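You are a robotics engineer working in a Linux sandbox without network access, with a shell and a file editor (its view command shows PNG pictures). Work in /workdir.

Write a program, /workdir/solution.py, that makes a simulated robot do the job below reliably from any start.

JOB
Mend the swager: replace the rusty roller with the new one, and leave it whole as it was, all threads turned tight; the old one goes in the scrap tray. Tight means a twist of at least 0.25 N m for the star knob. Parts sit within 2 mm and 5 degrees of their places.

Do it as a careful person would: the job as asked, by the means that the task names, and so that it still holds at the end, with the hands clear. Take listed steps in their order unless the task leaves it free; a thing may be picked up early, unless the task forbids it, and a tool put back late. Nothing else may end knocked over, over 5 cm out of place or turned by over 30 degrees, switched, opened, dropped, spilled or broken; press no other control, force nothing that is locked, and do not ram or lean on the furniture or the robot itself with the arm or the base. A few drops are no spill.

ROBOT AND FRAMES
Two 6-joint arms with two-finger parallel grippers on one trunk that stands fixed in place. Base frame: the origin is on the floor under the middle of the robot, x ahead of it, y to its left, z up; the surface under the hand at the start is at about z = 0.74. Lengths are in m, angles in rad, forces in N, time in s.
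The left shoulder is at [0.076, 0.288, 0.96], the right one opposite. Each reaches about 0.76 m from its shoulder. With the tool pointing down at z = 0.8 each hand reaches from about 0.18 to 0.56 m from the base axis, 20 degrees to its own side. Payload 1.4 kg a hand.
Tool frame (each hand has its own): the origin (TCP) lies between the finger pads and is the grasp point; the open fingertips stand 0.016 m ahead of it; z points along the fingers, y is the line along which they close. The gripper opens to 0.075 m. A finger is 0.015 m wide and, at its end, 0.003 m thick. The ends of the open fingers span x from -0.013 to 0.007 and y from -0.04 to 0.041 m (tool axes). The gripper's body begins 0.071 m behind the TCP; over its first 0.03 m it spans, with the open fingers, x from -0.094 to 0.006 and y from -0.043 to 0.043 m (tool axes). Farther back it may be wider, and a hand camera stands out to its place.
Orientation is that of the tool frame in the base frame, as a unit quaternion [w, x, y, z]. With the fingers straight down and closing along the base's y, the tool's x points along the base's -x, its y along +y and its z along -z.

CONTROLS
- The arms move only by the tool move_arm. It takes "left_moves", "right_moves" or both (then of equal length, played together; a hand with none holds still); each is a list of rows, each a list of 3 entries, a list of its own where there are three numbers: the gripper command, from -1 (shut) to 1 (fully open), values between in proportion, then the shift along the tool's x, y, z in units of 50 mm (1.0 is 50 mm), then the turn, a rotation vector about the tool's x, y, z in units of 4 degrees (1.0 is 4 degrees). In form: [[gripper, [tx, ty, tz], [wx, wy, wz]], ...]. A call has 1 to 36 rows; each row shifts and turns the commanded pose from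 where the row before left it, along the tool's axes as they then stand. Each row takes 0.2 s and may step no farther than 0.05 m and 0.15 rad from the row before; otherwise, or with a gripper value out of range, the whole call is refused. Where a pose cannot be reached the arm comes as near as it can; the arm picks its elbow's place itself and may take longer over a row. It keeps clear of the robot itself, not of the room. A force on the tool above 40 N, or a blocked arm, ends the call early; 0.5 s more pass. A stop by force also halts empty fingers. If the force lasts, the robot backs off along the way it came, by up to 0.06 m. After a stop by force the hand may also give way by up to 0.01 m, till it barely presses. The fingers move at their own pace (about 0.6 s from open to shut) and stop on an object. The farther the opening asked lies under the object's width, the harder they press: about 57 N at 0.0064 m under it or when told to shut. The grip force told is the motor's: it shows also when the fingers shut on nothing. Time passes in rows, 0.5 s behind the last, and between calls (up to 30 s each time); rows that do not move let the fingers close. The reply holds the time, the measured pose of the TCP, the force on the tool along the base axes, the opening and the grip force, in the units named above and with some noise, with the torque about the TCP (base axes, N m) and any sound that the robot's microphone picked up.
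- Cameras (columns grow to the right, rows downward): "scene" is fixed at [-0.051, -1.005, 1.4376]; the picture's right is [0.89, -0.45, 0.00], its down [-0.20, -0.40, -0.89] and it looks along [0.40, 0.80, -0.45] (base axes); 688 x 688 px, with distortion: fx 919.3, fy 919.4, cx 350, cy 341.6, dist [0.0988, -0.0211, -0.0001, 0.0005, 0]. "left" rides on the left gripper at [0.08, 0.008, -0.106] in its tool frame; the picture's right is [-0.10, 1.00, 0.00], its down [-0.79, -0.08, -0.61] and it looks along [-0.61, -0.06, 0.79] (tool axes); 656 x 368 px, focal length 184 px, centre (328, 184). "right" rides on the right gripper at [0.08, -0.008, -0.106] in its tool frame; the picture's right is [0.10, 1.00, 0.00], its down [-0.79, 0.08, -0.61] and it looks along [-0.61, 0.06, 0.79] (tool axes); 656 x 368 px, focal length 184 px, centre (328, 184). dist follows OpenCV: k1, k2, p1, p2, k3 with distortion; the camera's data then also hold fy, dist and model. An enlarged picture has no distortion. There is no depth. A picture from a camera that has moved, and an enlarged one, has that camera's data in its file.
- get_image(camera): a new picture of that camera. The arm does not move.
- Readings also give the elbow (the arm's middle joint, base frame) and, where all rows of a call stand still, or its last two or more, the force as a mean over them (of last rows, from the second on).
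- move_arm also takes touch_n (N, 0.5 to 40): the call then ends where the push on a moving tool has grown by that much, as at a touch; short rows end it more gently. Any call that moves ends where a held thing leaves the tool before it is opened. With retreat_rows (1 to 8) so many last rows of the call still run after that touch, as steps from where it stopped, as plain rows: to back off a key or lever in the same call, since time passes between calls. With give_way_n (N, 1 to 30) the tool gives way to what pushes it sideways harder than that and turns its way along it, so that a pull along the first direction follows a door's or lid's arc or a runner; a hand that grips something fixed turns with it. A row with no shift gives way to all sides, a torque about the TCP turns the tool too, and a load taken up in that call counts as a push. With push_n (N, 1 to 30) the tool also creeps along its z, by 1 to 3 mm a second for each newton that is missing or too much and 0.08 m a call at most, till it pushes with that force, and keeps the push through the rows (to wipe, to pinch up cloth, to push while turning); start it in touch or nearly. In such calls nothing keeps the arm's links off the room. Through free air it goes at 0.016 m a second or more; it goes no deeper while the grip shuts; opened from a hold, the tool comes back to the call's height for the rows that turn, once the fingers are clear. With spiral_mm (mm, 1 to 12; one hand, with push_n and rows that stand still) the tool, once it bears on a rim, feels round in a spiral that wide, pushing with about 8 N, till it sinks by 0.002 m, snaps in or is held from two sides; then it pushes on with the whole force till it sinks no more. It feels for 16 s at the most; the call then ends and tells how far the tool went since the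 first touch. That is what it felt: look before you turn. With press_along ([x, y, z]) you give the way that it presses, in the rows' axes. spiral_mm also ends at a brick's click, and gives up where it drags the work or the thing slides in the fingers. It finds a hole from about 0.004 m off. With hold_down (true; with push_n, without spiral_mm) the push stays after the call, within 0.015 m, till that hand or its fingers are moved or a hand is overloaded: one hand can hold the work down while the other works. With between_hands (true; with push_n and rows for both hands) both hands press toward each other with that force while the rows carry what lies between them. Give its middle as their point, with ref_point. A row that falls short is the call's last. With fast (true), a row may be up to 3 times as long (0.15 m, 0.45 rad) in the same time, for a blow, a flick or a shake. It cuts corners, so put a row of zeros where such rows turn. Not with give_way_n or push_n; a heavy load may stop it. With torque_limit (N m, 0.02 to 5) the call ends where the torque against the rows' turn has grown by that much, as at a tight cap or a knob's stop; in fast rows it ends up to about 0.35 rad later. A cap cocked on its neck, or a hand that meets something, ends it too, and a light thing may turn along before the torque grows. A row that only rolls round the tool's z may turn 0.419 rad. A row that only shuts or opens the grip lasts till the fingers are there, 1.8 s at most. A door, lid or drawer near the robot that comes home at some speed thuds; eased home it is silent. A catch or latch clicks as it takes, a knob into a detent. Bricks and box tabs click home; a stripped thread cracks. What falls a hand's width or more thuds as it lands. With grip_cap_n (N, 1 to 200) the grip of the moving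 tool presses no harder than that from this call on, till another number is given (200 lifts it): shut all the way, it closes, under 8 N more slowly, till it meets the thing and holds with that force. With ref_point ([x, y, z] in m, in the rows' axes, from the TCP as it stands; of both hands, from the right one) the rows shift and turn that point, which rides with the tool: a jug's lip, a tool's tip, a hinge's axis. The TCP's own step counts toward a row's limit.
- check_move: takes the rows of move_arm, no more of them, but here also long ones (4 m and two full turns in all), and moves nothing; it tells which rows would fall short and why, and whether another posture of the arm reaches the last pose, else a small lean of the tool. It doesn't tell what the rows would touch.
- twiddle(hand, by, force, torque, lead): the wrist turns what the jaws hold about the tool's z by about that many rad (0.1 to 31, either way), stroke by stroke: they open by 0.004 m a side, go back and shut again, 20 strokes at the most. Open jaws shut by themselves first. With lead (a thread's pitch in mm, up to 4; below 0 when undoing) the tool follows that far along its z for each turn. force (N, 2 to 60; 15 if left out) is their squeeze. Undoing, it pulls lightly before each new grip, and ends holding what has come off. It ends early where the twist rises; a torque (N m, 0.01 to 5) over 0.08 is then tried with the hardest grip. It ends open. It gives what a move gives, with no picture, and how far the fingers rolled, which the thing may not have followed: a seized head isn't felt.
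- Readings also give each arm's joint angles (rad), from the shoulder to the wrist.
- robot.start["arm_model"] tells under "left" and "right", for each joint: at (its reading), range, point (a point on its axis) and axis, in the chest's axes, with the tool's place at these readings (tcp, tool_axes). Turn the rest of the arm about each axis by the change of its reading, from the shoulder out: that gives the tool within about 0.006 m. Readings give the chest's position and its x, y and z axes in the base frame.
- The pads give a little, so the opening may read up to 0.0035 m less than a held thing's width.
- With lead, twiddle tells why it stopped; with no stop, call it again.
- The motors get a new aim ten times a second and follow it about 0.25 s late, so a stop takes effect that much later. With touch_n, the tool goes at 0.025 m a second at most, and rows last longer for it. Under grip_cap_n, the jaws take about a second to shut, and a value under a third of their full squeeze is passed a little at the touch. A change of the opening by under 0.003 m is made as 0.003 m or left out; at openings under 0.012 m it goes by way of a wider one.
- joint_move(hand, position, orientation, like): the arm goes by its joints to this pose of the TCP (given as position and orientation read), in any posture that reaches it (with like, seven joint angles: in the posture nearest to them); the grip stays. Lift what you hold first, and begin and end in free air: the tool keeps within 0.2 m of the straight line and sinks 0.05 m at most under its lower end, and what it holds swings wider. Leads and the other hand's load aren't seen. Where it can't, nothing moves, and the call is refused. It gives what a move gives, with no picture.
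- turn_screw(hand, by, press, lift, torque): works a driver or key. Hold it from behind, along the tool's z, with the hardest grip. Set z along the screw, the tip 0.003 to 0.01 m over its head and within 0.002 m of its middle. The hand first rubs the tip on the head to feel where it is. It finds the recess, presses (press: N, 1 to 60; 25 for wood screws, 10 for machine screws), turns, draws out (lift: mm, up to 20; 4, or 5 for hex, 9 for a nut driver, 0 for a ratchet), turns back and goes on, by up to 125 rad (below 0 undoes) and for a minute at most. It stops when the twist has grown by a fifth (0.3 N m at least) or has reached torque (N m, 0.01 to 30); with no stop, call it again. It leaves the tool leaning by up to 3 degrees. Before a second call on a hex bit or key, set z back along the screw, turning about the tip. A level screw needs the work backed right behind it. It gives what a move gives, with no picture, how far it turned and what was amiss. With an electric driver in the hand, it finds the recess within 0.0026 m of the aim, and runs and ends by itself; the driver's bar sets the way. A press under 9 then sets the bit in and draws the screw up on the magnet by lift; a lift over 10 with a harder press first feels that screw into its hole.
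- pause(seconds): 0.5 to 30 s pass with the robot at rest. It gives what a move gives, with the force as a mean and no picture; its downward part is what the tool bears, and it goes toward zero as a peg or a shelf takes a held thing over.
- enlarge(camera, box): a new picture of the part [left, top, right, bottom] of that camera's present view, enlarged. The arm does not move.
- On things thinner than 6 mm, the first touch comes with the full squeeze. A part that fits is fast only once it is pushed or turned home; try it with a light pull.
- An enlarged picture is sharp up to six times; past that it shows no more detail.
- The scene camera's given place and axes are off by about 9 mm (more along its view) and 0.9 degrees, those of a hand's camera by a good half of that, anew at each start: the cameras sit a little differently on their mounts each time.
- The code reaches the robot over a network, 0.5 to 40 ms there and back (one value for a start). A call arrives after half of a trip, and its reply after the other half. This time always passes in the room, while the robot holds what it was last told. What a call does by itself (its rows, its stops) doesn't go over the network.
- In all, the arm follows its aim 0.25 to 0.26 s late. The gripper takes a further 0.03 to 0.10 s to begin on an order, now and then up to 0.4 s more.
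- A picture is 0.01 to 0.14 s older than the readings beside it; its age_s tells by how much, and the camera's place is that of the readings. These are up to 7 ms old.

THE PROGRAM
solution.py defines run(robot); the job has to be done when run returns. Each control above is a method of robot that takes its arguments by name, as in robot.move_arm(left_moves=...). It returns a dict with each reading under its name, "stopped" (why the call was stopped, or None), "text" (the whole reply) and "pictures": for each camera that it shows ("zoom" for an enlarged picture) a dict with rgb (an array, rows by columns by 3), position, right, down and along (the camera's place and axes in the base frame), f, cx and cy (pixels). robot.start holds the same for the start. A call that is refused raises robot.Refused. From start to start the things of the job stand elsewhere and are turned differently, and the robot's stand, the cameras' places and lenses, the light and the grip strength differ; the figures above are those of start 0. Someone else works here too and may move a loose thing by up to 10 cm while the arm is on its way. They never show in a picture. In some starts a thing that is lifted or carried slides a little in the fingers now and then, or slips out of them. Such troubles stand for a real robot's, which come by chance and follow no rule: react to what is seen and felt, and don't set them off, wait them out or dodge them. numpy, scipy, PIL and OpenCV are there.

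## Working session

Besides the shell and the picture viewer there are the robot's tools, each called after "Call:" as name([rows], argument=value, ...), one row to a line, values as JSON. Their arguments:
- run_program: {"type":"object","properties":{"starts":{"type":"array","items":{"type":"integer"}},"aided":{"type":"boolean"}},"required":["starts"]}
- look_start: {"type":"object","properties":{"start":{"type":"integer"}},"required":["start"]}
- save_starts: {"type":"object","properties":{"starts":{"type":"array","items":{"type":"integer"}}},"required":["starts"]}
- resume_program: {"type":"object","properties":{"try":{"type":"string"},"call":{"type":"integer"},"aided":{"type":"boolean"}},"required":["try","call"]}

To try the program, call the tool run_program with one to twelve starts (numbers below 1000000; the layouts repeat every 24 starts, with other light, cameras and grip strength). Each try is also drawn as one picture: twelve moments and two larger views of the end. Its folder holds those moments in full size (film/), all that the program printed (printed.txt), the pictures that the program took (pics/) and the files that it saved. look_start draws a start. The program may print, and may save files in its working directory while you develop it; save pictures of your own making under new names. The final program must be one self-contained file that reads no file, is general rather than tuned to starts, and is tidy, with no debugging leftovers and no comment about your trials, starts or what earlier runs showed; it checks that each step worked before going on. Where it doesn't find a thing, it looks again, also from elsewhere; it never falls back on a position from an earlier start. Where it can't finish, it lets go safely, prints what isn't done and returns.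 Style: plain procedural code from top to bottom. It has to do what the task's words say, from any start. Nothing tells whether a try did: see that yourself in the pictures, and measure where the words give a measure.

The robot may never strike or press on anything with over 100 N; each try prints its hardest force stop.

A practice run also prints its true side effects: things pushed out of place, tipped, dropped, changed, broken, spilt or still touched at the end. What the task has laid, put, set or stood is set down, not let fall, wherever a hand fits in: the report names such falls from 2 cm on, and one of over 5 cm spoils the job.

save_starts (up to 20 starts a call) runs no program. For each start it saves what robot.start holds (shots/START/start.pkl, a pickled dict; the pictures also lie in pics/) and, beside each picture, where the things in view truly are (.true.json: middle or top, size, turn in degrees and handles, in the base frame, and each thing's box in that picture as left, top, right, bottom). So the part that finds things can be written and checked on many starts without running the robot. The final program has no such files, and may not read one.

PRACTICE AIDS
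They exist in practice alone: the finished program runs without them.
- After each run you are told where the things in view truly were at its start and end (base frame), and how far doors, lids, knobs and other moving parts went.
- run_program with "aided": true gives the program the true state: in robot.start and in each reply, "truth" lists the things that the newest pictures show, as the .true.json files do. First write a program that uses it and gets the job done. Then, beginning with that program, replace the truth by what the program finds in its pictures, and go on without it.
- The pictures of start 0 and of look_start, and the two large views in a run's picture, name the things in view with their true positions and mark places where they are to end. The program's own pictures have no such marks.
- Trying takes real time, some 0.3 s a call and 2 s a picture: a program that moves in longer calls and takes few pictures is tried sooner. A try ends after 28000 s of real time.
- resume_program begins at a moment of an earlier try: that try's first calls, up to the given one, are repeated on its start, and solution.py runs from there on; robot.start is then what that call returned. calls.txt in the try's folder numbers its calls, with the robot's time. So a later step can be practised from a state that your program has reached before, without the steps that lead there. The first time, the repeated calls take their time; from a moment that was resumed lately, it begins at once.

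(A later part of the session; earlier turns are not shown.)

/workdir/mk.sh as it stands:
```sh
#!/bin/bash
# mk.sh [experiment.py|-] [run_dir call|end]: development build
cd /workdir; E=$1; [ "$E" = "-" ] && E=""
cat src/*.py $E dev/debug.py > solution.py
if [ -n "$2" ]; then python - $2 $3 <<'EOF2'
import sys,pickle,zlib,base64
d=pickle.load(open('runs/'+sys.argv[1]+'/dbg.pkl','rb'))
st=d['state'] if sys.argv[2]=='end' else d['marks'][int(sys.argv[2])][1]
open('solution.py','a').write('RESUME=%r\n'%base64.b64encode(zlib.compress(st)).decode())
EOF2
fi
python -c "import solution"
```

```bash
cd /workdir && cat src/60_parts.py src/90_run.py
```

```text
# ---------------------------------------------------------------- taking and leaving parts

def look_at_held(arm):
    """Measures how the part lies in the fingers, where it may have slid or swivelled."""
    name = arm["held"]
    view = photograph(arm, corners_of(name, held_pose(arm)), 16)
    expected, spin = view["poses"][name], 0.012 * (PARTS[name]["period"] > 0) + 1e-6
    rating = measure(view, name, np.array([0.0015, 0.0003, 0.0015, 0.012, 0.035, spin]), [expected])
    seen = view["poses"][name]
    if rating < 0.72:
        shifts = [(0, 0), (0, -1), (1, 0), (-1, 0), (0, 1), (2, 0), (-2, 0), (0, -2)]
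        starts = [expected @ pose([0.006 * x, 0, 0.006 * z]) for x, z in shifts]
        wider = measure(view, name, np.array([0.005, 0.0003, 0.005, 0.012, 0.17, spin]), starts)
        if wider > rating + 0.1:
            rating, seen = wider, view["poses"][name]
    if rating > 0.55:
        arm["grasp"] = arm["mount"] @ seen
    return rating


def approach(name, goal):
    """Brings an open hand round a part, after a last look at it; returns the arm."""
    for _ in range(4):
        planned = things[name]
        _, arm, tool = plan(name, planned, goal)
        if arm is None:
            raise Trouble("no hand can take the " + name)
        give_room(arm)
        arm["opening"] = opening_for(name)
        above = corners_of(name, planned)[:, 2].max() + 0.022 - hand_angles(tool)[0][2]
        travel(arm, raised(tool, above))
        if on_post(planned):
            sight(arm)
        elif review(arm):
            continue
        if (name == "knob" or name not in mounted) and not look_at(arm, name, planned):
            raise Astray(name, "is not where it was")
        if apart(things[name], planned) < 0.015:
            _, yaw, tilt = hand_angles(tool)
            period = PARTS[name]["period"]
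            yaw += wrapped(heading(things[name][:, 0]) - yaw, period) if period else 0
            things[name] = yawed(things[name][:3, 3], yaw)
            tool = things[name] @ inverse(grasp_at(name, tilt))
            arm["aim"] = arm["joints"]
            settle(arm, raised(tool, above - 0.012), 0.0028)
            go(arm, raised(tool, 0.002), 0.01)
            if settle(arm, tool, 0.0012):
                return arm
            rise(arm, above)
    raise Trouble("the hand does not get round the " + name)


def grip(arm, name):
    """Shuts the fingers and checks that they hold the part."""
    set_fingers(arm, 0)
    if not -0.004 < arm["width"] - PARTS[name]["width"] < 0.002:
        set_fingers(arm, max(opening_for(name), arm["width"] + 0.01))
        raise Astray(name, "is not between the fingers")


def pick(name, goal):
    """Takes a part off its post or off the bench; returns the arm that holds it."""
    arm = approach(name, goal)
    grip(arm, name)
    if name == "knob" and name in mounted:
        unscrew_knob(arm)
    place = things.pop(name)
    mounted.discard(name)
    arm["held"], arm["grasp"] = name, inverse(tool_pose(arm)) @ place
    arm["grasp"][1, 3] = 0
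    go(arm, raised(aimed_pose(arm), clear_height(name, place) + 0.006), 0.008)
    for _ in range(4):
        look_at_held(arm)
        if not on_post(place) or held_pose(arm)[2, 3] > PARTS[name]["top"] + 0.003:
            return arm
        go(arm, raised(aimed_pose(arm), 0.012), 0.005)
    raise Trouble("the %s sticks on its post" % name)


def let_go(arm, name, place):
    """Eases off, opens the fingers and lifts the hand clear of the part at this place."""
    arm["held"], things[name] = None, place
    rise(arm, -0.001)
    set_fingers(arm, opening_for(name))
    top = max(corners_of(name, place)[:, 2].max(), PARTS[name]["top"] - 0.03 if on_post(place) else 0)
    go(arm, raised(aimed_pose(arm), top + 0.026 - hand_angles(aimed_pose(arm))[0][2]), 0.012)


def set_down(arm, place):
    """Lowers the held part from above until it stands at a place, and leaves it there."""
    name = arm["held"]
    look_at_held(arm)
    arm["aim"] = arm["joints"]
    go(arm, raised(place, 0.008) @ inverse(arm["grasp"]), 0.01)
    for _ in range(8):
        if sink(arm, 0.005) < 0.002:
            break
    stands = held_pose(arm)
    if abs(stands[2, 3] - place[2, 3]) > 0.018:
        raise Trouble("the %s does not come to rest where it should" % name)
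    let_go(arm, name, yawed([*stands[:2, 3], place[2, 3]], heading(stands[:, 0])))


def park(arm, goal):
    """Stands the held part on a free place of the bench."""
    name = arm["held"]
    for _ in range(3):
        place = parking_pose(arm, name, arm["grasp"], goal) @ arm["grasp"]
        travel(arm, raised(place, 0.05) @ inverse(arm["grasp"]))
        if not review(arm):
            break
    set_down(arm, place)
    if not look_at(arm, name, things[name], 0.006):
        raise Astray(name, "does not stand where it was put")


def aim_at(arm, goal):
    """The goal of the held part, turned to the heading that suits the arm best."""
    name = arm["held"]
    tool = best_pose(arm, name, arm["grasp"], goal, maps_for(name))[1]
    if tool is None:
        raise Trouble("the %s cannot be brought to its place" % name)
    return tool @ arm["grasp"]


def scrap(arm):
    """Stands the held roller in the middle of the tray."""
    for _ in range(4):
        place = aim_at(arm, at_height(things["tray"], 0.004))
        travel(arm, raised(place, 0.07) @ inverse(arm["grasp"]))
        if not look_at(arm, "tray", things["tray"], 0.015):
            lost["tray"] = things.pop("tray")
            search("tray")
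        elif apart(things["tray"], place) < 0.025:
            set_down(arm, pose(things["tray"][:3, 3] + [0, 0, 0.004], place[:3, :3]))
            look_at(arm, "rusty roller", things["rusty roller"], 0.006)
            return
    raise Trouble("the hand does not get over the tray")


# ---------------------------------------------------------------- putting parts on their posts

def line_up(arm, seat, height, tolerance):
    """Holds the part at a height over its seat, measured against the swager."""
    target = at_height(seat, height)
    look_at_held(arm)
    for _ in range(4):
        sight(arm)
        if norm(gap(held_pose(arm), target) * [1, 1, 0.25, 0.04, 0.04, 0.04]) < tolerance:
            break
        settle(arm, target @ inverse(arm["grasp"]), 0.6 * tolerance)


def stir(arm, seat):
    """Circles a part that has caught on its post in toward the middle; returns how far it sinks.

    The touch stays light, since the soft arm cannot drag the part against more friction.
    """
    before = tool_pose(arm)
    centred = at_height(seat, held_pose(arm)[2, 3] - 0.001) @ inverse(arm["grasp"])
    middle = moved(aimed_pose(arm), gap(before, centred))
    coil = [turn([0, 0, k * np.pi / 4]) @ [radius, 0, 0] for k, radius in enumerate(np.linspace(0.005, 0.0015, 32))]
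    follow(arm, [pose(shift) @ middle for shift in coil] + [middle])
    return before[2, 3] - tool_pose(arm)[2, 3]


def slide_down(arm, seat, edge):
    """Lowers the held part past an edge of its post; tells whether it is seen to reach the seat."""
    caught, stirs = False, 0
    for _ in range(36):
        height = held_pose(arm)[2, 3]
        stride = 0.003 if height > edge - 0.003 else np.clip(height - seat[2, 3] + 0.002, 0.003, 0.014)
        sunk = stir(arm, seat) if caught else sink(arm, stride)
        stirs += caught
        caught = sunk < 0.001 and height < edge + 0.003
        if caught or height - sunk < seat[2, 3] + 0.001:
            look_at_held(arm)
            sight(arm)
            if held_pose(arm)[2, 3] < seat[2, 3] + 0.003:
                return apart(held_pose(arm), seat) < 0.004
        if stirs > 5 or tool_pose(arm)[2, 3] - aimed_pose(arm)[2, 3] > 0.028:
            break
    return False


def mount(arm, seat):
    """Slides the held part down its post, and screws it on if it is the knob."""
    name = arm["held"]
    seat, top, edge = aim_at(arm, seat), PARTS[name]["top"], PARTS[name]["edge"]
    if name == "knob":
        seat = at_height(seat, THREAD_START)
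    travel(arm, at_height(seat, top + 0.014) @ inverse(arm["grasp"]))
    for _ in range(3):
        if edge < top:
            line_up(arm, seat, top + 0.009, 0.003)
        line_up(arm, seat, edge + 0.006, 0.001)
        if slide_down(arm, seat, edge):
            break
        rise(arm, top + 0.018 - held_pose(arm)[2, 3])
    else:
        raise Trouble("the %s does not go onto its post" % name)
    mounted.add(name)
    if name == "knob":
        arm["held"], things[name] = None, seat
        swing(arm, bearing(arm, np.zeros(3)) + STROKE / 2, 0)
        things[name] = at_height(things[name], THREAD_START)
        screw_on_knob(arm)
    else:
        let_go(arm, name, seat)


# ---------------------------------------------------------------- the knob's thread

def swing(arm, end, lift, stride=0.14, **options):
    """Turns the gripped knob to the heading end, pulling or pushing it lightly by lift."""
    start, before = raised(aimed_pose(arm), lift), hand_angles(tool_pose(arm))[1]
    angle = wrapped(end - hand_angles(start)[1])
    path = [yawed([0, 0, PITCH * a / (2 * np.pi)], a) @ start
            for a in np.linspace(0, angle, int(abs(angle) / stride) + 2)]
    stopped = follow(arm, path + path[-1:], **options)
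    after = hand_angles(tool_pose(arm))[1]
    height = things["knob"][2, 3] + PITCH * wrapped(after - before) / (2 * np.pi)
    things["knob"] = yawed([0, 0, max(height, seats["knob"][2, 3])], after)
    return stopped


def regrip_knob(arm, angle, tilt):
    """Opens the fingers, swings them round the knob by an angle and shuts them again."""
    rise(arm, 0)
    set_fingers(arm, opening_for("knob") + 0.006)
    arm["aim"] = arm["joints"]
    tip, yaw = apply(things["knob"], PARTS["knob"]["grip"]), heading(things["knob"][:, 0])
    follow(arm, [hand_pose(tip, yaw + part_way, tilt) for part_way in np.linspace(0, angle, 17)[1:]])
    grip(arm, "knob")


def unscrew_knob(arm):
    """Turns the gripped knob stroke by stroke under a light pull until it comes off."""
    done.clear()
    end, tilt = bearing(arm, np.zeros(3)) + STROKE / 2, hand_angles(tool_pose(arm))[2]
    for _ in range(36):
        level = tool_pose(arm)[2, 3]
        swing(arm, end, 0.013)
        if tool_pose(arm)[2, 3] > level + 0.003:
            go(arm, raised(aimed_pose(arm), 0.008))
            if tool_pose(arm)[2, 3] > level + 0.007:
                things["knob"] = raised(things["knob"], tool_pose(arm)[2, 3] - level)
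                return
        regrip_knob(arm, -STROKE, tilt)
    raise Trouble("the knob does not come off")


def pull_tight(arm, drag):
    """Turns the knob on in small steps; tells whether its twist rose far enough beyond the drag."""
    for step in range(14):
        swing(arm, hand_angles(aimed_pose(arm))[1] - 0.03, 0)
        if arm["torque"][2] > drag + TIGHTENING_TORQUE:
            return True
        if step >= 4 and arm["torque"][2] < drag + 0.12:
            break
    return False


def screw_on_knob(arm):
    """Turns the gripped knob down its thread until it is tight, and sees that it sits on the bar."""
    end, tilt = bearing(arm, np.zeros(3)) - STROKE / 2, hand_angles(tool_pose(arm))[2]
    bottom, drags = seats["knob"][2, 3], [0.0]
    for stroke in range(40):
        stride = 0.07 if things["knob"][2, 3] < bottom + 0.0013 else 0.14
        if not swing(arm, end, -0.003 * (stroke > 0), stride, torque_limit=0.22):
            drags.append(arm["torque"][2])
            regrip_knob(arm, STROKE, tilt)
        elif pull_tight(arm, np.clip(np.median(drags), 0, 0.25)):
            break
    else:
        raise Trouble("the knob does not come tight")
    let_go(arm, "knob", things["knob"])
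    sight(arm)
    if not look_at(arm, "knob", things["knob"], 0.003):
        raise Astray("knob", "is not seen on its stud")
    if things["knob"][2, 3] > bottom + 0.0035:
        pick("knob", None)
        raise Trouble("the knob jammed on its thread")
    done.add("tight")


# ---------------------------------------------------------------- the job

def goal_of(name):
    return at_height({**lost, **things}["tray"], 0.004) if name == "rusty roller" else seats[name]


def take_off(name):
    park(pick(name, None), goal_of(name))


def deliver(name):
    """Brings a part to its goal; where one grasp will not do, by way of the bench."""
    if plan(name, things[name], goal_of(name))[0] > 1.5:
        take_off(name)
    arm = pick(name, goal_of(name))
    if name == "rusty roller":
        scrap(arm)
    else:
        mount(arm, seats[name])


def tighten():
    arm = approach("knob", None)
    grip(arm, "knob")
    screw_on_knob(arm)


def check_tray():
    """Takes the hands clear and looks whether the old roller is still in the tray."""
    done.add("checked")
    for arm in arms.values():
        rest(arm)
    arm = min(arms.values(), key=lambda arm: apart(tool_pose(arm), things["tray"]))
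    view = photograph(arm)
    for name in ("tray", "rusty roller"):
        if not any(look_at(arm, name, guess, 0.025) for guess in [things[name]] + guesses(view, name)):
            print("The %s is not to be made out in the last look." % name)


def next_step():
    """What the state of things calls for: a step and its arguments, or None at the end."""
    if not seats:
        return (get_bearings,)
    for arm in arms.values():
        if arm["held"]:
            return park, arm, goal_of(arm["held"])
    for name in lost:
        return search, name
    for name in PARTS:
        if name not in mounted and things[name][2, 3] > 0.028:
            return take_off, name
    for name in reversed(STACK):
        if name in mounted and "rusty roller" in mounted:
            return take_off, name
    if not scrapped():
        return deliver, "rusty roller"
    for name in ["new roller"] + STACK:
        if name not in mounted:
            return deliver, name
    if "tight" not in done:
        return (tighten,)
    return None if "checked" in done else (check_tray,)


def back_off(arm):
    """Brings a hand up into free air after a step has failed."""
    if arm["held"]:
        rise(arm, clear_height(arm["held"], held_pose(arm)) + 0.015)
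    elif hand_angles(tool_pose(arm))[0][2] < 0.17:
        if arm["opening"] == 0 and arm["width"] > 0.015:
            rise(arm, 0)
            set_fingers(arm, arm["width"] + 0.016)
        rise(arm, 0.05)
        set_fingers(arm, FULL_OPENING)


def put_down_here(arm):
    """The last resort for a part in the hand: straight down until it rests."""
    name = arm["held"]
    go(arm, raised(tool_pose(arm), -0.01))
    for _ in range(30):
        if sink(arm, 0.008) < 0.002:
            break
    let_go(arm, name, held_pose(arm))


def attempt(robot, step, *arguments):
    """Runs a step; tells whether it worked."""
    try:
        step(*arguments)
        return True
    except Astray as astray:
        name = astray.args[0]
        print("The %s %s." % astray.args)
        mounted.discard(name)
        lost[name] = things.pop(name)
    except (Trouble, robot.Refused, np.linalg.LinAlgError) as trouble:
        print("A step failed: %s." % trouble)
    return False


def run(robot):
    for record in (arms, things, lost, seats, mounted, done):
        record.clear()
    arms.update({side: new_arm(robot, side) for side in ("left", "right")})
    failures = 0
    for _ in range(70):
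        step = next_step()
        if step is None or failures >= 12:
            break
        if not attempt(robot, *step):
            failures += 1
            for arm in arms.values():
                attempt(robot, back_off, arm)
    for arm in arms.values():
        if arm["held"]:
            attempt(robot, park, arm, goal_of(arm["held"]))
        if arm["held"]:
            attempt(robot, put_down_here, arm)
        attempt(robot, rest, arm)
    undone = ["the %s is not on the swager" % name for name in ["new roller"] + STACK if name not in mounted]
    undone += ["the rusty roller is not in the tray"] * (not seats or not scrapped())
    undone += ["the knob is not tightened"] * ("tight" not in done)
    print("Not done: %s." % "; ".join(undone) if undone else "The swager is mended.")
```

```bash
cd /workdir && cat dev/debug.py lg.sh dev/off.py; ./mk.sh -
```

```text
# ======== development only
import pickle, time, traceback
np.set_printoptions(precision=2, suppress=True, linewidth=200)
DBG = dict(n=0, p=0, truth={}, S=None, clock=0, sight=[], views=[], marks={}, calls=[], rating=0)
def mmdeg(six): return np.r_[six[:3]*1000, np.degrees(six[3:])].round(1)
class Spy:
    def __init__(s, r):
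        s.r=r; s.start=r.start; s.Refused=r.Refused; s.note(r.start)
        if 'RESUME' in globals(): restore(s)
    def note(s, rep):
        for t in rep.get('truth', []):
            if 'centre' in t:
                n=t['name']
                if n=='bronze collar' and DBG['S'] is not None and abs(t['centre'][1]-DBG['S'][1]+.078)<.004 and abs(t['centre'][0]-DBG['S'][0])<.004: continue
                DBG['truth'][n]=t
                if n=='black roller' and DBG['S'] is None: DBG['S']=np.array(t['centre'])+[0,.078,-.052]
    def __getattr__(s, k):
        f=getattr(s.r,k)
        def g(**kw):
            rep=f(**kw); DBG['calls'].append((k,kw,{a:b for a,b in rep.items() if a not in ('pictures','truth')})); DBG['n']+=1; DBG['p']+=k in ('get_image','enlarge'); s.note(rep); DBG['clock']=rep.get('clock',DBG['clock']); DBG['last']=rep
            extra=[l for l in rep['text'].split('\n') if not l.startswith(('left','right','chest','clock','stopped')) and 'times; it has' not in l]
            if rep['stopped'] or (extra and k not in ('get_image','enlarge')): log('!',(rep['stopped'] or '')[:90],extra)
            return rep
        return g
LOG=[]
def log(*a): LOG.append(' '.join(map(str,(f"[{DBG['n']} {DBG['clock']:.0f}s]",)+a)))
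_print=print
def print(*a): log('PRINT',*a); _print('%d'%DBG['n'],*a)
TN={'knob':'star knob','bar':'bridge bar','disc':'beading disc','spacer':'ring spacer','collar':'bronze collar','tray':'scrap tray'}
def truth(name):
    t=DBG['truth'].get(TN.get(name,name))
    return None if t is None or DBG['S'] is None else ((np.array(t['centre'])-DBG['S'])*1000).round().astype(int).tolist()+[int(t['yaw']),t['tilt']]
_fit=fit
def fit(view, groups, *a, **k):
    p0=dict(view['poses']); res=_fit(view, groups, *a, **k); DBG['share']=res[0].mean(),len(res[0])
    DBG['views'].append(dict(n=DBG['n'],p=view['p'],f=view['f'],centre=view['centre'],eye=view['eye'],before=p0,poses=dict(view['poses']),groups=groups,share=DBG['share']))
    return res
_photo=photograph
def photograph(arm,*a,**k):
    view=_photo(arm,*a,**k); view['p']=DBG['p']
    DBG['views'].append(dict(n=DBG['n'],p=DBG['p'],f=view['f'],centre=view['centre'],eye=view['eye'],before=dict(view['poses']),poses=dict(view['poses']),groups=None,side=arm['side'],held=arm['held'],truth={n:truth(n) for n in SHAPES}))
    return view
_learn=learn_errors
def learn_errors(arm, tool, weight):
    e=gap(tool_pose(arm),tool); _learn(arm,tool,weight)
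    DBG['sight'].append(dict(side=arm['side'],joints=arm['joints'].copy(),tool=tool,weight=weight,held=arm['held'],n=DBG['n']))
    log('sight',arm['side'],'%.2f/%d'%DBG['share'],'innov',mmdeg(e),'rest',mmdeg(gap(tool_pose(arm),tool))[:3])
STATE=('things','mounted','lost','seats','done')
def snapshot():
    return pickle.dumps(dict(arms={h:{k:v for k,v in a.items() if k!='robot'} for h,a in arms.items()},S=DBG['S'],n=DBG['n'],truth=DBG['truth'],**{k:globals()[k] for k in STATE}))
def mark(tag):
    DBG['marks'][DBG['n']]=(tag,snapshot()); log('==',tag)
def restore(robot):
    import base64,zlib
    d=pickle.loads(zlib.decompress(base64.b64decode(RESUME))); DBG['S']=d['S']; DBG['n']=d['n']; DBG['truth']={**d.get('truth',{}),**DBG['truth']}
    for h,a in d['arms'].items(): arms[h]=dict(a,robot=robot)
    for k in STATE: globals()[k].clear(); globals()[k].update(d[k])
_new_arm=new_arm
def new_arm(robot,side):
    if 'RESUME' not in globals(): return _new_arm(robot,side)
    restore(robot); return arms[side]
def st(arm,tag):
    tip,yaw,tilt=hand_angles(tool_pose(arm))
    log(tag,'tip',(tip*1000).round(1),'yaw %.1f tilt %.1f'%(np.degrees(wrapped(yaw)),np.degrees(tilt)),'w %.1f'%(arm['width']*1000),'F',arm['force'],'T',arm['torque'])
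_run=run
def run(robot):
    t=time.time()
    try: _run(Spy(robot))
    except Exception as e: log(traceback.format_exc()); print('EXC',repr(e),[f.name for f in traceback.extract_tb(e.__traceback__)][2:])
    pickle.dump(dict(views=DBG['views'],sight=DBG['sight'],S=DBG['S'],marks=DBG['marks'],calls=DBG['calls'],state=snapshot()),open('dbg.pkl','wb'))
    log('real time',round(time.time()-t),'cpu',round(time.process_time())); open('log.txt','w').write('\n'.join(LOG)+'\n')
MID={'knob':14.2,'bar':5,'collar':16.5,'spacer':7,'disc':21.5,'rusty roller':12,'new roller':12,'tray':12}
def vs(name,P):
    t=truth(name); c=apply(P,[0,0,MID[name]/1000])*1000
    return f"{name} {c.round(1)} tilt {np.degrees(P[2,:2]).round(1)} yaw {np.degrees(heading(P[:,0])):.0f}"+('' if t is None else f" true {t} err {(c-t[:3]).round(1)}")
def wrap(fn,after=None,before=None):
    f=globals()[fn]
    def g(*a,**k):
        c=before(*a) if before else None
        r=f(*a,**k)
        if after: after(r,*a)
        return r
    g.__name__=fn; globals()[fn]=g
def lag(arm): return mmdeg(gap(aimed_pose(arm),tool_pose(arm)))[:3]
wrap('attempt',None,lambda robot,step,*a: step.__name__ not in ('back_off','rest') and mark(step.__name__+' '+' '.join(x for x in a if isinstance(x,str))))
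wrap('measure',lambda r,*a: DBG.update(rating=r))
wrap('look_at',lambda r,arm,name,*a: log('look_at',r,'%.2f'%DBG['rating'],vs(name,things[name] if r else a[0])))
wrap('look_at_held',lambda r,arm: log('held %.2f'%r,'moved',mmdeg(gap(np.eye(4),inverse(DBG['g'])@arm['grasp']))[[0,2,4]],vs(arm['held'],held_pose(arm))),lambda arm: DBG.update(g=arm['grasp']))
wrap('line_up',lambda r,arm,*a: log('lined',vs(arm['held'],held_pose(arm))),lambda arm,*a: mark('line up '+arm['held']))
wrap('stir',lambda r,arm,*a: log('stirred %.1f'%(r*1000),'lag',lag(arm),(held_pose(arm)[:3,3]*1000).round(1)))
wrap('slide_down',lambda r,arm,*a: log('slid',r,'lag',lag(arm),vs(arm['held'],held_pose(arm))))
wrap('review',lambda r,arm: r and log('REVIEW changed'))
wrap('pick',lambda arm,*a: log('lifted, sag',lag(arm),'F',arm['force']))
wrap('travel',lambda r,arm,*a: log('carried' if arm['held'] else 'went',arm['side'],'sag',lag(arm)))
wrap('let_go',lambda r,arm,*a: log('let go, lag',lag(arm)),lambda arm,*a: st(arm,'release'))
wrap('approach',lambda arm,*a: st(arm,'approached '+arm['side']))
wrap('settle',lambda r,arm,*a: r or st(arm,'UNSETTLED'))
wrap('swing',lambda r,arm,*a: st(arm,'swing z %.1f'%(things['knob'][2,3]*1000)))
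wrap('pull_tight',lambda r,arm,drag: log('pull_tight',r,'drag %.2f'%drag,'T',arm['torque']))
#!/bin/bash
# lg.sh run from to : compact log between two call numbers
awk -v a=$2 -v b=$3 '{n=substr($1,2)+0} /^\[/{k=(n>=a&&n<=b)} k' runs/$1/log.txt | grep -v "${4:-xxxx}" | sed 's/ left \[[^]]*\]$//; s/tilt \[0. 0.\]//; s/  */ /g; s/\[ /[/g; s/ \]/]/g' | cut -c1-${5:-170}
# offline helpers: exec the sources, rebuild views from saved pictures
import glob, json, pickle, sys
import numpy as np, cv2
from PIL import Image
exec(''.join(open(f).read() for f in sorted(glob.glob('/workdir/src/*.py'))))
np.set_printoptions(precision=2, suppress=True, linewidth=200)
def mmdeg(six): return np.r_[six[:3]*1000, np.degrees(six[3:])].round(2)
def overlay(view, names=None, k=2, reach=3):
    im=cv2.resize(view['rgb'],None,fx=k,fy=k,interpolation=cv2.INTER_CUBIC)
    im=np.clip(im*(115/max(np.median(im),30)),0,255).astype(np.uint8)
    m=outline(view,set(view['poses']) if names is None else names)
    if len(m['points']):
        off,r=find_edges(view,m,reach)
        for uv,o,w in zip(m['pixels'],off,r):
            c=(0,255,0) if w>.1 and abs(o)<1.3 else ((255,0,255) if w>.1 else (0,255,255))
            cv2.circle(im,tuple(np.rint(((uv+.5)*k-.5)*8).astype(int)),7,c,-1,cv2.LINE_AA,3)
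    return im
def load(run):
    d=pickle.load(open(run+'/dbg.pkl','rb'))
    calls=[int(l.split()[0]) for l in open(run+'/calls.txt') if 'enlarge' in l or 'get_image' in l]
    files=sorted((f for f in glob.glob(run+'/pics/*.png') if '/000_' not in f),key=lambda f:int(f.split('/')[-1].split('_')[0]))
    for v in d['views']:
        v['file']=files[v['p']-1] if 'p' in v else files[calls.index(v['n'])]
    return d
def pic(v, before=False):
    w=dict(v); w['rgb']=np.array(Image.open(v['file']).convert('RGB')); w['poses']=dict(v['before' if before else 'poses']); balance(w); return w
def save(ims,name='/tmp/a.png',cols=1):
    if not isinstance(ims,list): ims=[ims]
    while len(ims)%cols: ims.append(np.zeros_like(ims[0]))
    Image.fromarray(np.vstack([np.hstack(ims[i:i+cols]) for i in range(0,len(ims),cols)])).save(name)
def state(run,call=None):
    d=pickle.load(open(run+'/dbg.pkl','rb')); s=pickle.loads(d['state'] if call is None else d['marks'][call][1])
    arms.clear(); arms.update(s['arms'])
    for k in ('things','mounted','lost','seats','done'): globals()[k].clear(); globals()[k].update(s[k])
    return s
```

Call:
run_program(starts=[1,2,5], aided=true)

```text
start 1: the program ran to its end; ended at 878 s after 567 calls; force stops 0; side effects: none; picture: runs/021_start1/film.png
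truly, at the start (base frame, m): new roller middle [0.413, 0.264, 0.752], turned -156.0 degrees; black roller middle [0.43, -0.028, 0.792], turned -90.0 degrees; beading disc middle [0.43, 0.05, 0.801], turned -90.0 degrees; ring spacer middle [0.43, 0.05, 0.83], turned -90.0 degrees; bronze collar middle [0.43, 0.128, 0.82], turned -90.0 degrees; bronze collar middle [0.43, -0.028, 0.82], turned -90.0 degrees; bridge bar middle [0.43, 0.05, 0.843], turned -90.0 degrees; star knob middle [0.43, 0.05, 0.862], turned -90.0 degrees; rusty roller middle [0.43, 0.128, 0.792], turned -90.0 degrees; scrap tray top [0.327, -0.234, 0.744], turned -62.0 degrees; scrap tray middle [0.327, -0.234, 0.752], turned -62.0 degrees; leaflet middle [0.689, -0.078, 0.873], turned -82.0 degrees
truly, at the end (base frame, m): new roller middle [0.43, 0.128, 0.792], turned -178.0 degrees; black roller middle [0.43, -0.028, 0.792], turned -90.0 degrees; beading disc middle [0.43, 0.05, 0.801], turned -150.0 degrees; ring spacer middle [0.43, 0.05, 0.83], turned -90.0 degrees; bronze collar middle [0.43, 0.128, 0.82], turned -91.0 degrees; bronze collar middle [0.43, -0.028, 0.82], turned -90.0 degrees; bridge bar middle [0.43, 0.05, 0.843], turned -90.0 degrees; star knob middle [0.43, 0.05, 0.862], turned -96.0 degrees; rusty roller middle [0.333, -0.244, 0.756], turned -121.0 degrees; scrap tray top [0.327, -0.234, 0.744], turned -62.0 degrees; scrap tray middle [0.327, -0.234, 0.752], turned -62.0 degrees
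448 The knob is not between the fingers.
567 The swager is mended.

start 2: the program ran to its end; ended at 860 s after 580 calls; force stops 0; side effects: none; picture: runs/021_start2/film.png
truly, at the start (base frame, m): new roller middle [0.596, 0.275, 0.752], turned 59.0 degrees; black roller middle [0.48, 0.022, 0.792], turned -90.0 degrees; beading disc middle [0.48, 0.1, 0.801], turned -90.0 degrees; ring spacer middle [0.48, 0.1, 0.83], turned -90.0 degrees; bronze collar middle [0.48, 0.178, 0.82], turned -90.0 degrees; bronze collar middle [0.48, 0.022, 0.82], turned -90.0 degrees; bridge bar middle [0.48, 0.1, 0.843], turned -90.0 degrees; star knob middle [0.48, 0.1, 0.862], turned -90.0 degrees; rusty roller middle [0.48, 0.178, 0.792], turned -90.0 degrees; scrap tray top [0.489, -0.194, 0.744], turned -127.0 degrees; scrap tray middle [0.489, -0.194, 0.752], turned -127.0 degrees
truly, at the end (base frame, m): new roller middle [0.48, 0.178, 0.792], turned 43.0 degrees; black roller middle [0.48, 0.022, 0.792], turned -90.0 degrees; beading disc middle [0.48, 0.1, 0.801], turned -90.0 degrees; ring spacer middle [0.48, 0.1, 0.83], turned -91.0 degrees; bronze collar middle [0.48, 0.178, 0.82], turned -91.0 degrees; bronze collar middle [0.48, 0.022, 0.82], turned -90.0 degrees; bridge bar middle [0.48, 0.1, 0.843], turned -90.0 degrees; star knob middle [0.48, 0.1, 0.862], turned 142.0 degrees; rusty roller middle [0.49, -0.2, 0.756], turned -127.0 degrees; scrap tray top [0.489, -0.194, 0.744], turned -127.0 degrees; scrap tray middle [0.489, -0.194, 0.752], turned -127.0 degrees
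163 The collar slipped out of the fingers.
386 The bar slipped out of the fingers.
465 The knob is not between the fingers.
580 The swager is mended.

start 5: the program ran to its end; ended at 896 s after 585 calls; force stops 0; side effects: none; picture: runs/021_start5/film.png
truly, at the start (base frame, m): new roller middle [0.552, 0.168, 0.752], turned -11.0 degrees; black roller middle [0.48, -0.078, 0.792], turned -90.0 degrees; beading disc middle [0.48, 0.0, 0.801], turned -90.0 degrees; ring spacer middle [0.48, 0.0, 0.83], turned -90.0 degrees; bronze collar middle [0.48, 0.078, 0.82], turned -90.0 degrees; bronze collar middle [0.48, -0.078, 0.82], turned -90.0 degrees; bridge bar middle [0.48, 0.0, 0.843], turned -90.0 degrees; star knob middle [0.48, 0.0, 0.862], turned -90.0 degrees; rusty roller middle [0.48, 0.078, 0.792], turned -90.0 degrees; scrap tray top [0.368, -0.271, 0.744], turned -102.0 degrees; scrap tray middle [0.368, -0.271, 0.752], turned -102.0 degrees
truly, at the end (base frame, m): new roller middle [0.48, 0.078, 0.792], turned -25.0 degrees; black roller middle [0.48, -0.078, 0.792], turned -90.0 degrees; beading disc middle [0.48, 0.0, 0.801], turned -90.0 degrees; ring spacer middle [0.48, 0.0, 0.83], turned -92.0 degrees; bronze collar middle [0.48, 0.078, 0.82], turned -65.0 degrees; bronze collar middle [0.48, -0.078, 0.82], turned -90.0 degrees; bridge bar middle [0.48, -0.001, 0.843], turned -90.0 degrees; star knob middle [0.48, 0.0, 0.862], turned -98.0 degrees; rusty roller middle [0.372, -0.277, 0.756], turned -116.0 degrees; scrap tray top [0.369, -0.271, 0.744], turned -102.0 degrees; scrap tray middle [0.369, -0.271, 0.752], turned -102.0 degrees
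464 The knob is not between the fingers.
585 The swager is mended.
```

```bash
cd /workdir && ./lg.sh 021_start1 415 480 'xxxx' 200; tail -25 runs/021_start1/log.txt | cut -c1-200
```

```text
[415 584s] held 0.74 moved [0. -0. -0.] knob [0.3 -1.2 137.9] tilt [0.3 0.1] yaw -60 true [1, -2, 137, -90, 1] err [-0.7 0.8 0.9]
[416 584s] sight left 0.85/448 innov [-0. 0. 0. -0. -0.2 0.] rest [-0.2 0.1 0.]
[417 592s] stirred 0.0 lag [2.5 -5.5 8.1] [0.8 -0.9 123.6]
[418 592s] held 0.71 moved [-0.1 0. 0.1] knob [0.7 -0.8 137.9] tilt [0.4 0.3] yaw -60 true [1, -2, 137, -90, 1] err [-0.3 1.2 0.9]
[419 592s] sight left 0.83/447 innov [-0.5 -0.3 0.1 -0.1 -0.1 -0.] rest [-0.3 0. 0.]
[420 600s] stirred 0.2 lag [2.9 -6.6 9.] [0.5 -1.2 123.6]
[421 600s] held 0.73 moved [0. -0. -0.] knob [0.4 -1.2 137.8] tilt [0.2 0.2] yaw -60 true [1, -2, 137, -90, 1] err [-0.6 0.8 0.8]
[422 600s] sight left 0.83/442 innov [-0.1 0.1 0.1 -0.1 -0. -0.1] rest [-0.1 0.1 0.1]
[422 600s] slid False lag [2.9 -6.6 9.] knob [0.4 -1.2 137.8] tilt [0.2 0.2] yaw -60 true [1, -2, 137, -90, 1] err [-0.6 0.8 0.8]
[423 602s] == line up knob
[424 602s] held 0.74 moved [0.1 -0. 0.] knob [-3.4 -1.4 147.8] tilt [-0.4 -0.3] yaw -60 true [-2, -1, 145, -90, 1] err [-1.4 -0.4 2.8]
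[425 602s] sight left 0.85/450 innov [-0. 1.1 -1.2 0.1 0. 0.2] rest [0. 0.1 -0.2]
[429 605s] sight left 0.84/445 innov [-1.1 -1.8 0.2 0.1 -0. -0.3] rest [-0.3 -0.5 -0.1]
[434 609s] sight left 0.86/442 innov [-0. -0.4 -0.1 0. -0.1 -0.2] rest [-0.1 -0.2 -0.1]
[434 609s] lined knob [0.3 -0.1 143.] tilt [0.2 0.1] yaw -60 true [1, -1, 142, -90, 1] err [-0.7 0.9 1.]
[440 614s] held 0.70 moved [-0.2 0. 0.3] knob [-0.5 1.2 131.] tilt [-0.4 0.2] yaw -60 true [0, 0, 131, -90, 0] err [-0.5 1.2 -0.]
[441 614s] sight left 0.83/428 innov [-0.5 -0.4 0.8 0. -0.1 -0.1] rest [-0.3 -0.1 0.2]
[441 614s] slid True lag [-0.7 1.2 3.6] knob [-0.8 1. 131.7] tilt [-0.4 0.2] yaw -60 true [0, 0, 131, -90, 0] err [-0.8 1. 0.7]
[442 618s] ! stopped in row 11 (left hand): the held thing left the tool; the commanded pose is now the []
[442 618s] swing z 117.3 tip [38.7 3.3 137.1] yaw 17.6 tilt 24.8 w 0.0 F [0.6 0.3 -0.7] T [0.02 -0.06 0.02]
[443 621s] swing z 116.5 tip [-20. -36.1 137.5] yaw -94.6 tilt 25.0 w 0.0 F [-1.1 0.4 -1.1] T [-0.02 0.01 0.02]
[448 630s] PRINT The knob is not between the fingers.
[450 633s] == search knob
[452 633s] sight left 0.91/649 innov [-0.3 -1.5 -1. 0.3 -0.6 0.1] rest [-1.1 -0.9 -0.2]
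[453 633s] look_at True 0.84 knob [0. 1. 131.4] yaw 1 true [0, 0, 131, -89, 0] err [0. 1. 0.4]
[453 633s] == tighten 
[454 637s] went left sag [0.4 -1.1 5.1]
[455 637s] sight left 0.85/434 innov [-0.7 0.4 0.7 -0.1 0. -0.1] rest [-0.3 -0.1 0.]
[456 637s] look_at True 0.84 knob [-0.5 0.3 131.1] yaw 1 true [0, 0, 131, -89, 0] err [-0.5 0.3 0.1]
[459 641s] approached left tip [-0.6 0.1 130.7] yaw -59.0 tilt 17.2 w 56.9 F [0. -0.9 0.4] T [0.02 -0.01 -0.03]
[461 645s] swing z 116.8 tip [-1.5 0.1 129.9] yaw -94.6 tilt 17.0 w 40.9 F [-1.7 1. -0.1] T [-0.08 -0.18 0.02]
[466 656s] swing z 116.3 tip [-1.3 -0.1 126.4] yaw -95.0 tilt 16.7 w 40.9 F [-4.1 0.1 0.7] T [-0.05 -0.7 0.02]
[471 668s] swing z 115.8 tip [-1.3 -0.7 125.5] yaw -94.9 tilt 16.8 w 40.9 F [-2.5 0.8 0.9] T [0.04 -0.44 -0.02]
[476 678s] swing z 115.3 tip [-1.3 -1.2 126.1] yaw -95.1 tilt 17.2 w 40.9 F [-3.8 -0.4 -0.5] T [0.26 -0.76 0.01]
[526 797s] swing z 110.3 tip [ -1.6  -1.7 121.8] yaw -95.0 tilt 17.6 w 40.9 F [-2.5 -0.2  1.5] T [ 0.08 -0.36  0.08]
[531 808s] swing z 109.8 tip [ -1.2  -1.9 121.5] yaw -95.0 tilt 17.4 w 40.9 F [-1.4 -0.8  2.2] T [ 0.18 -0.66  0.1 ]
[536 820s] swing z 109.3 tip [ -1.1  -1.3 121.3] yaw -95.1 tilt 17.5 w 40.9 F [-2.5 -1.   0.3] T [ 0.15 -0.62  0.02]
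[541 831s] swing z 108.8 tip [ -1.5  -1.6 120.9] yaw -94.5 tilt 17.8 w 40.9 F [-2.9  0.5  1.2] T [-0.03 -0.27  0.04]
[546 846s] swing z 108.3 tip [ -1.4  -2.3 122. ] yaw -94.9 tilt 17.5 w 40.9 F [-3.6 -0.5  0.4] T [ 0.07 -0.44  0.01]
[551 860s] ! stopped in row 24 (left hand): the torque grew by the amount asked; the commanded pose is  []
[551 860s] swing z 107.9 tip [  0.6  -1.2 121.4] yaw -58.7 tilt 17.6 w 40.9 F [1.1 0.1 0.8] T [ 0.02  0.   -0.12]
[552 861s] swing z 107.9 tip [  0.4  -1.5 121.3] yaw -58.9 tilt 17.7 w 40.9 F [ 0.4 -0.5  0.2] T [-0.04  0.03  0.09]
[553 863s] swing z 107.9 tip [  0.4  -1.3 121.2] yaw -59.6 tilt 17.7 w 40.9 F [-0.6 -1.6  0.6] T [ 0.01 -0.25  0.24]
[554 864s] swing z 107.9 tip [  0.3  -1.4 121.2] yaw -60.7 tilt 17.6 w 40.9 F [-2.3 -1.1 -0.3] T [ 0.19 -0.19  0.36]
[555 865s] swing z 107.9 tip [  0.3  -1.4 121.2] yaw -62.0 tilt 17.7 w 40.9 F [-1.2 -0.8  0.1] T [ 0.11 -0.18  0.38]
[556 867s] swing z 107.9 tip [  0.2  -1.5 121.3] yaw -63.5 tilt 17.7 w 40.9 F [-1.1 -0.5  0.6] T [ 0.01 -0.12  0.45]
[557 868s] swing z 107.9 tip [  0.2  -1.5 121.2] yaw -64.9 tilt 17.8 w 40.9 F [-2.4 -1.4 -0.1] T [ 0.19 -0.27  0.54]
[558 869s] swing z 107.9 tip [  0.1  -1.5 121.2] yaw -66.0 tilt 17.7 w 40.9 F [-1.5 -0.2  0.1] T [ 0.06 -0.18  0.56]
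[558 869s] pull_tight True drag 0.02 T [ 0.06 -0.18  0.56]
[558 869s] release tip [  0.1  -1.5 121.2] yaw -66.0 tilt 17.7 w 40.9 F [-1.5 -0.2  0.1] T [ 0.06 -0.18  0.56]
[561 873s] let go, lag [-1.   0.1 -4.8]
[562 873s] sight left 0.84/404 innov [ 0.4  0.6 -0.5 -0.  -0.  -0. ] rest [ 0.   0.2 -0.1]
[563 873s] look_at True 0.74 knob [ -0.7   0.2 122.5] tilt [0. 0.] yaw -66 true [0, 0, 122, -96, 0] err [-0.7  0.2  0.5]
[563 873s] == check_tray 
[564 877s] went left sag [-0.3  0.1  0.6]
[566 877s] look_at True 0.79 tray [ -94.  -298.1    0.6] tilt [0. 0.] yaw 119 true [-103, -284, 12, -62, 0] err [  9.  -14.1 -11.4]
[567 877s] look_at True 1.00 rusty roller [ -89.5 -309.8    9.9] tilt [0. 0.] yaw -62 true [-97, -294, 16, -121, 0] err [  7.5 -15.8  -6.1]
[567 877s] PRINT The swager is mended.
[567 877s] real time 789 cpu 24
```

```bash
cd /workdir && ./lg.sh 021_start2 450 480 'xxxx' 200; ./lg.sh 021_start5 450 475 'xxxx' 200; for r in 1 2 5; do grep -h "pull_tight\|real time" runs/021_start$r/log.txt; done
```

```text
[452 606s] sight left 0.95/657 innov [-0.4 -0.6 -0.3 0.2 -0.1 -0.1] rest [-0.2 -0.5 -0.]
[452 606s] lined knob [0.1 0. 142.5] tilt [-0.1 -0.] yaw 0 true [1, 0, 141, 150, 0] err [-0.9 0. 1.5]
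[457 610s] held 0.69 moved [-0.1 -0.1 0.3] knob [-1.1 0.3 131.7] tilt [-0.5 -0.] yaw -0 true [0, 0, 131, 150, 0] err [-1.1 0.3 0.7]
[458 610s] sight left 0.95/655 innov [0. -0.4 0.3 0.1 -0.2 0.1] rest [-0.3 -0.3 0.1]
[458 610s] slid True lag [-1.2 0.2 1.2] knob [-0.9 0.2 131.9] tilt [-0.5 -0.] yaw -0 true [0, 0, 131, 150, 0] err [-0.9 0.2 0.9]
[459 613s] swing z 117.1 tip [-3.2 0.5 130.5] yaw 21.3 tilt 16.2 w 46.1 F [1.3 2.1 1.4] T [-0.03 0.27 -1.89]
[460 617s] swing z 116.6 tip [-1.8 2.5 129.7] yaw -86.5 tilt 14.6 w 45.8 F [-8.6 -0.4 -1.8] T [0.43 -1.13 0.05]
[465 625s] PRINT The knob is not between the fingers.
[467 628s] == search knob
[469 628s] sight left 0.86/608 innov [-0. -2.1 -0.3 0.1 -0.1 -0.] rest [-0.3 -1. -0.1]
[470 628s] look_at True 0.70 knob [0.2 0.7 130.8] yaw 17 true [0, 0, 130, 47, 0] err [0.2 0.7 0.8]
[470 628s] == tighten 
[471 632s] went left sag [0.3 -0.1 -4.]
[472 632s] sight left 0.86/470 innov [0.2 2.3 -0.5 0.2 0. 0.2] rest [-0.1 -0.3 0.]
[473 632s] look_at True 0.82 knob [-0.2 0.1 130.8] yaw 17 true [0, 0, 130, 47, 0] err [-0.2 0.1 0.8]
[476 635s] approached left tip [-0.2 -0.4 129.4] yaw -43.1 tilt 17.2 w 57.0 F [-1.1 0.1 0.3] T [0.02 0. -0.01]
[478 639s] swing z 116.4 tip [-2. -1.2 129.] yaw -85.3 tilt 17.5 w 41.0 F [-1.8 0.1 1.] T [0.01 0.31 0.07]
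[450 618s] held 0.45 moved [-0. 0. 0.] knob [1.3 -1.7 137.5] tilt [0.4 0.] yaw -60 true [2, -2, 137, -91, 2] err [-0.7 0.3 0.5]
[451 618s] sight left 0.89/437 innov [0.5 0.5 0.1 0. -0.1 -0.1] rest [0. 0.1 0.1]
[452 626s] stirred 0.1 lag [5.1 -3.8 10.] [3.1 -2.1 123.2]
[453 626s] held 0.45 moved [-0. 0. 0.] knob [2.8 -2. 137.4] tilt [0.8 0.7] yaw -60 true [3, -3, 137, -90, 1] err [-0.2 1. 0.4]
[454 626s] sight left 0.90/431 innov [-0. -0.1 0.2 -0. -0.1 -0.] rest [-0.1 -0. 0.]
[455 634s] stirred 5.8 lag [4. -3.1 5.1] [-1.2 0.8 117.5]
[456 634s] held 0.46 moved [-0. 0. 0.] knob [-1.2 0.7 131.7] tilt [-0.3 -0.1] yaw -60 true [0, 0, 131, -90, 0] err [-1.2 0.7 0.7]
[457 634s] sight left 0.88/458 innov [0.4 0.6 -0.2 0. 0.1 0.] rest [0.2 0.2 0.]
[457 634s] slid True lag [4. -3.1 5.1] knob [-0.9 1.2 131.4] tilt [-0.3 -0.1] yaw -60 true [0, 0, 131, -90, 0] err [-0.9 1.2 0.4]
[458 639s] ! stopped in row 14 (left hand): the held thing left the tool; the commanded pose is now the []
[458 639s] swing z 117.4 tip [26.2 26.8 145.4] yaw 28.1 tilt 44.4 w 0.0 F [0.2 0.8 -0.2] T [0.04 -0.01 0.01]
[459 643s] swing z 116.5 tip [2.2 -41.7 145.9] yaw -95.5 tilt 45.5 w 0.0 F [-0.6 0.1 0.] T [0. -0.02 0.03]
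[464 652s] PRINT The knob is not between the fingers.
[466 655s] == search knob
[468 655s] sight left 0.91/571 innov [-1.4 -3.2 -0.7 0.3 -0.8 -0.1] rest [-1. -0.8 -0.3]
[469 655s] look_at True 0.59 knob [-0. 0.6 131.5] yaw 43 true [0, 0, 131, -106, 0] err [-0. 0.6 0.5]
[469 655s] == tighten 
[470 658s] went left sag [-1.8 -0.3 1.9]
[471 658s] sight left 0.92/623 innov [-1.4 0. -0.3 -0.1 -0.2 0.] rest [-0.6 -0.1 -0.1]
[472 658s] look_at True 0.73 knob [-0.6 0.6 131.6] yaw 44 true [0, 0, 131, -106, 0] err [-0.6 0.6 0.6]
[558 869s] pull_tight True drag 0.02 T [ 0.06 -0.18  0.56]
[567 877s] real time 789 cpu 24
[571 853s] pull_tight True drag 0.04 T [ 0.13 -0.17  0.65]
[580 860s] real time 758 cpu 20
[576 887s] pull_tight True drag 0.02 T [0.69 0.21 0.79]
[585 895s] real time 798 cpu 28
```

```bash
cd /workdir && ./lg.sh 021_start2 150 185 'xxxx' 170; echo; ./lg.sh 021_start2 375 410 'xxxx' 170; echo; ./lg.sh 021_start5 565 580 'xxxx' 170
```

```text
[150 270s] release tip [-51.1 355.6 3.5] yaw 22.4 tilt 17.5 w 31.4 F [-1.1 -1. 1.8] T [0.03 0.06 -0.02]
[153 273s] let go, lag [-1.4 -0.1 -6.]
[154 273s] look_at True 1.00 bar [-37.3 361.3 4.9] yaw 23 true [-38, 352, 5, 22, 0] err [0.7 9.3 -0.1]
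[154 273s] == take_off collar
[155 276s] went left sag [2.3 0.6 6.7]
[156 276s] sight left 0.94/532 innov [-2.2 -0.9 0.9 -0.4 -0.1 0.] rest [-0.3 0.2 -0.1]
[159 279s] approached left tip [-0.5 78.2 77.6] yaw -15.1 tilt 16.9 w 39.4 F [-1.8 0.2 -0.3] T [-0.01 0.04 -0.04]
[162 283s] held 0.91 moved [1.2 -0.9 0.] collar [0.5 78.2 137.3] tilt [-0.5 -0.] yaw -15 true [-1, 78, 138, -90, 1] err [1.5 0.2 -0.7]
[162 283s] lifted, sag [-0.3 0.7 -6.] F [0. -0.3 -0.8]
[163 285s] ! stopped in row 9 (left hand): the held thing left the tool; the commanded pose is now the []
[163 285s] PRINT The collar slipped out of the fingers.
[165 288s] == search collar
[167 288s] look_at True 0.84 collar [3.2 235.5 16.4] yaw 171 true [3, 230, 16, -71, 0] err [0.2 5.5 0.4]
[167 288s] == take_off spacer
[168 292s] went left sag [2.1 1.2 6.9]
[169 292s] sight left 0.96/472 innov [0.5 1.1 -1.2 0.4 -0. 0.] rest [-0.1 -0.2 -0.1]
[175 298s] approached left tip [-0.9 1.4 85.6] yaw -29.9 tilt 16.8 w 48.0 F [-3.3 2.1 -0.3] T [-0.02 -0.03 0.01]
[178 301s] held 0.98 moved [-0.5 0.4 0.4] spacer [0.3 0.1 145.4] tilt [-0.3 -0.] yaw -30 true [0, 0, 145, -91, 0] err [0.3 0.1 0.4]
[178 301s] lifted, sag [0.6 -0.9 0.3] F [-0.7 0.9 -1.]
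[179 304s] carried left sag [-0.9 -3. 5.7]
[181 304s] look_at False 0.07 new roller [-0.6 247.4 12.] yaw 175 true [116, 175, 12, 59, 0] err [-116.6 72.4 0.]
[182 304s] held 0.98 moved [0. -0. -0.] spacer [19.2 296.9 62.7] tilt [0.3 -0.2] yaw 12 true [19, 291, 64, -49, 1] err [0.2 5.9 -1.3]

[376 517s] let go, lag [-1.2 0.4 -8.]
[376 517s] == deliver bar
[377 520s] went left sag [1.9 0.7 7.6]
[379 520s] look_at True 1.00 bar [-39.8 356.9 5.2] yaw 22 true [-38, 352, 5, 22, 0] err [-1.8 4.9 0.2]
[382 524s] approached left tip [-52.4 351.9 5.1] yaw 22.5 tilt 17.4 w 47.7 F [-0.2 0.3 0.8] T [0. 0.01 -0.03]
[385 526s] held 0.99 moved [0.4 0.5 -0.3] bar [-39.9 356.6 27.8] tilt [-0.3 -0.] yaw 23 true [-39, 352, 27, 22, 1] err [-0.9 4.6 0.8]
[385 526s] lifted, sag [-0.5 -0.6 -4.5] F [0.2 0.3 -2.1]
[386 527s] ! stopped in row 3 (left hand): the held thing left the tool; the commanded pose is now the []
[386 527s] PRINT The bar slipped out of the fingers.
[388 530s] == search bar
[390 530s] look_at True 1.00 bar [-41.4 352.1 6.2] yaw 21 true [-40, 348, 5, 21, 0] err [-1.4 4.1 1.2]
[390 530s] == deliver bar
[391 532s] went left sag [3.3 -0.6 5.9]
[393 532s] look_at True 1.00 bar [-41.5 354.3 5.4] yaw 21 true [-40, 348, 5, 21, 0] err [-1.5 6.3 0.4]
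[397 536s] approached left tip [-55.3 349.4 4.] yaw 21.2 tilt 17.2 w 48.0 F [0.4 -0.1 0.4] T [0. -0.03 0.03]
[400 539s] held 1.00 moved [0.2 0.2 -0.2] bar [-41.4 354.3 27.9] tilt [-0. 0.2] yaw 20 true [-40, 350, 27, 20, 0] err [-1.4 4.3 0.9]
[400 539s] lifted, sag [0.5 -0.1 -3.5] F [0.8 0.8 -1.4]
[401 544s] carried left sag [2.3 0.1 7.5]
[401 544s] == line up bar
[402 544s] held 0.99 moved [-0. 0.1 0.] bar [2.7 0.1 149.6] tilt [-0.1 1.1] yaw -90 true [5, 2, 149, -90, 2] err [-2.3 -1.9 0.6]
[403 544s] sight left 0.88/244 innov [2.1 2.5 -0.6 0.2 0.2 0.1] rest [0.7 0.4 -0.1]
[408 548s] sight left 0.91/248 innov [0.5 0.6 -0.3 -0.1 0.2 0.1] rest [0.4 0.3 -0.1]

[568 876s] ! stopped in row 9 (left hand): the torque grew by the amount asked; the commanded pose is n []
[568 876s] swing z 108.4 tip [6.5 0.8 122.6] yaw 0.9 tilt 42.0 w 41.0 F [-1.9 1.1 -0.3] T [-0.1 -0.04 0.]
[569 877s] swing z 108.4 tip [6.8 1.3 122.7] yaw 0.8 tilt 42.0 w 41.0 F [0. -2.6 0.6] T [0.14 0.11 0.14]
[570 879s] swing z 108.4 tip [6.7 1.1 122.4] yaw -0.6 tilt 42.0 w 41.0 F [-0.4 -2.5 0.2] T [0.23 0.09 0.23]
[571 880s] swing z 108.4 tip [6.8 0.8 122.6] yaw -2.3 tilt 42.4 w 41.0 F [1.2 -2.7 1.] T [0.31 0. 0.29]
[572 881s] swing z 108.4 tip [6.7 0.5 122.4] yaw -3.5 tilt 42.2 w 40.8 F [0.2 -0.2 0.8] T [-0.12 -0.24 0.23]
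[573 883s] swing z 108.4 tip [6.7 0.4 122.5] yaw -4.6 tilt 42.2 w 40.8 F [0. -1.1 0.3] T [-0.15 -0.18 0.24]
[574 884s] swing z 108.4 tip [6.6 0.1 122.5] yaw -6.3 tilt 42.4 w 40.8 F [0.9 -2.6 0.1] T [0.1 -0.07 0.4]
[575 886s] swing z 108.4 tip [6.6 -0.2 122.4] yaw -7.8 tilt 42.5 w 40.8 F [0. -1.5 0.9] T [0.09 -0.21 0.42]
[576 887s] swing z 108.4 tip [6.8 -0.3 122.9] yaw -8.6 tilt 42.4 w 40.8 F [0.9 -5.2 -0.2] T [0.69 0.21 0.79]
[576 887s] pull_tight True drag 0.02 T [0.69 0.21 0.79]
[576 887s] release tip [6.8 -0.3 122.9] yaw -8.6 tilt 42.4 w 40.8 F [0.9 -5.2 -0.2] T [0.69 0.21 0.79]
[579 890s] let go, lag [-0.6 0.3 -3.]
[580 890s] sight left 0.89/628 innov [-0.3 -0.2 -0. 0. -0.2 -0.] rest [-0.3 -0.2 -0.]
```

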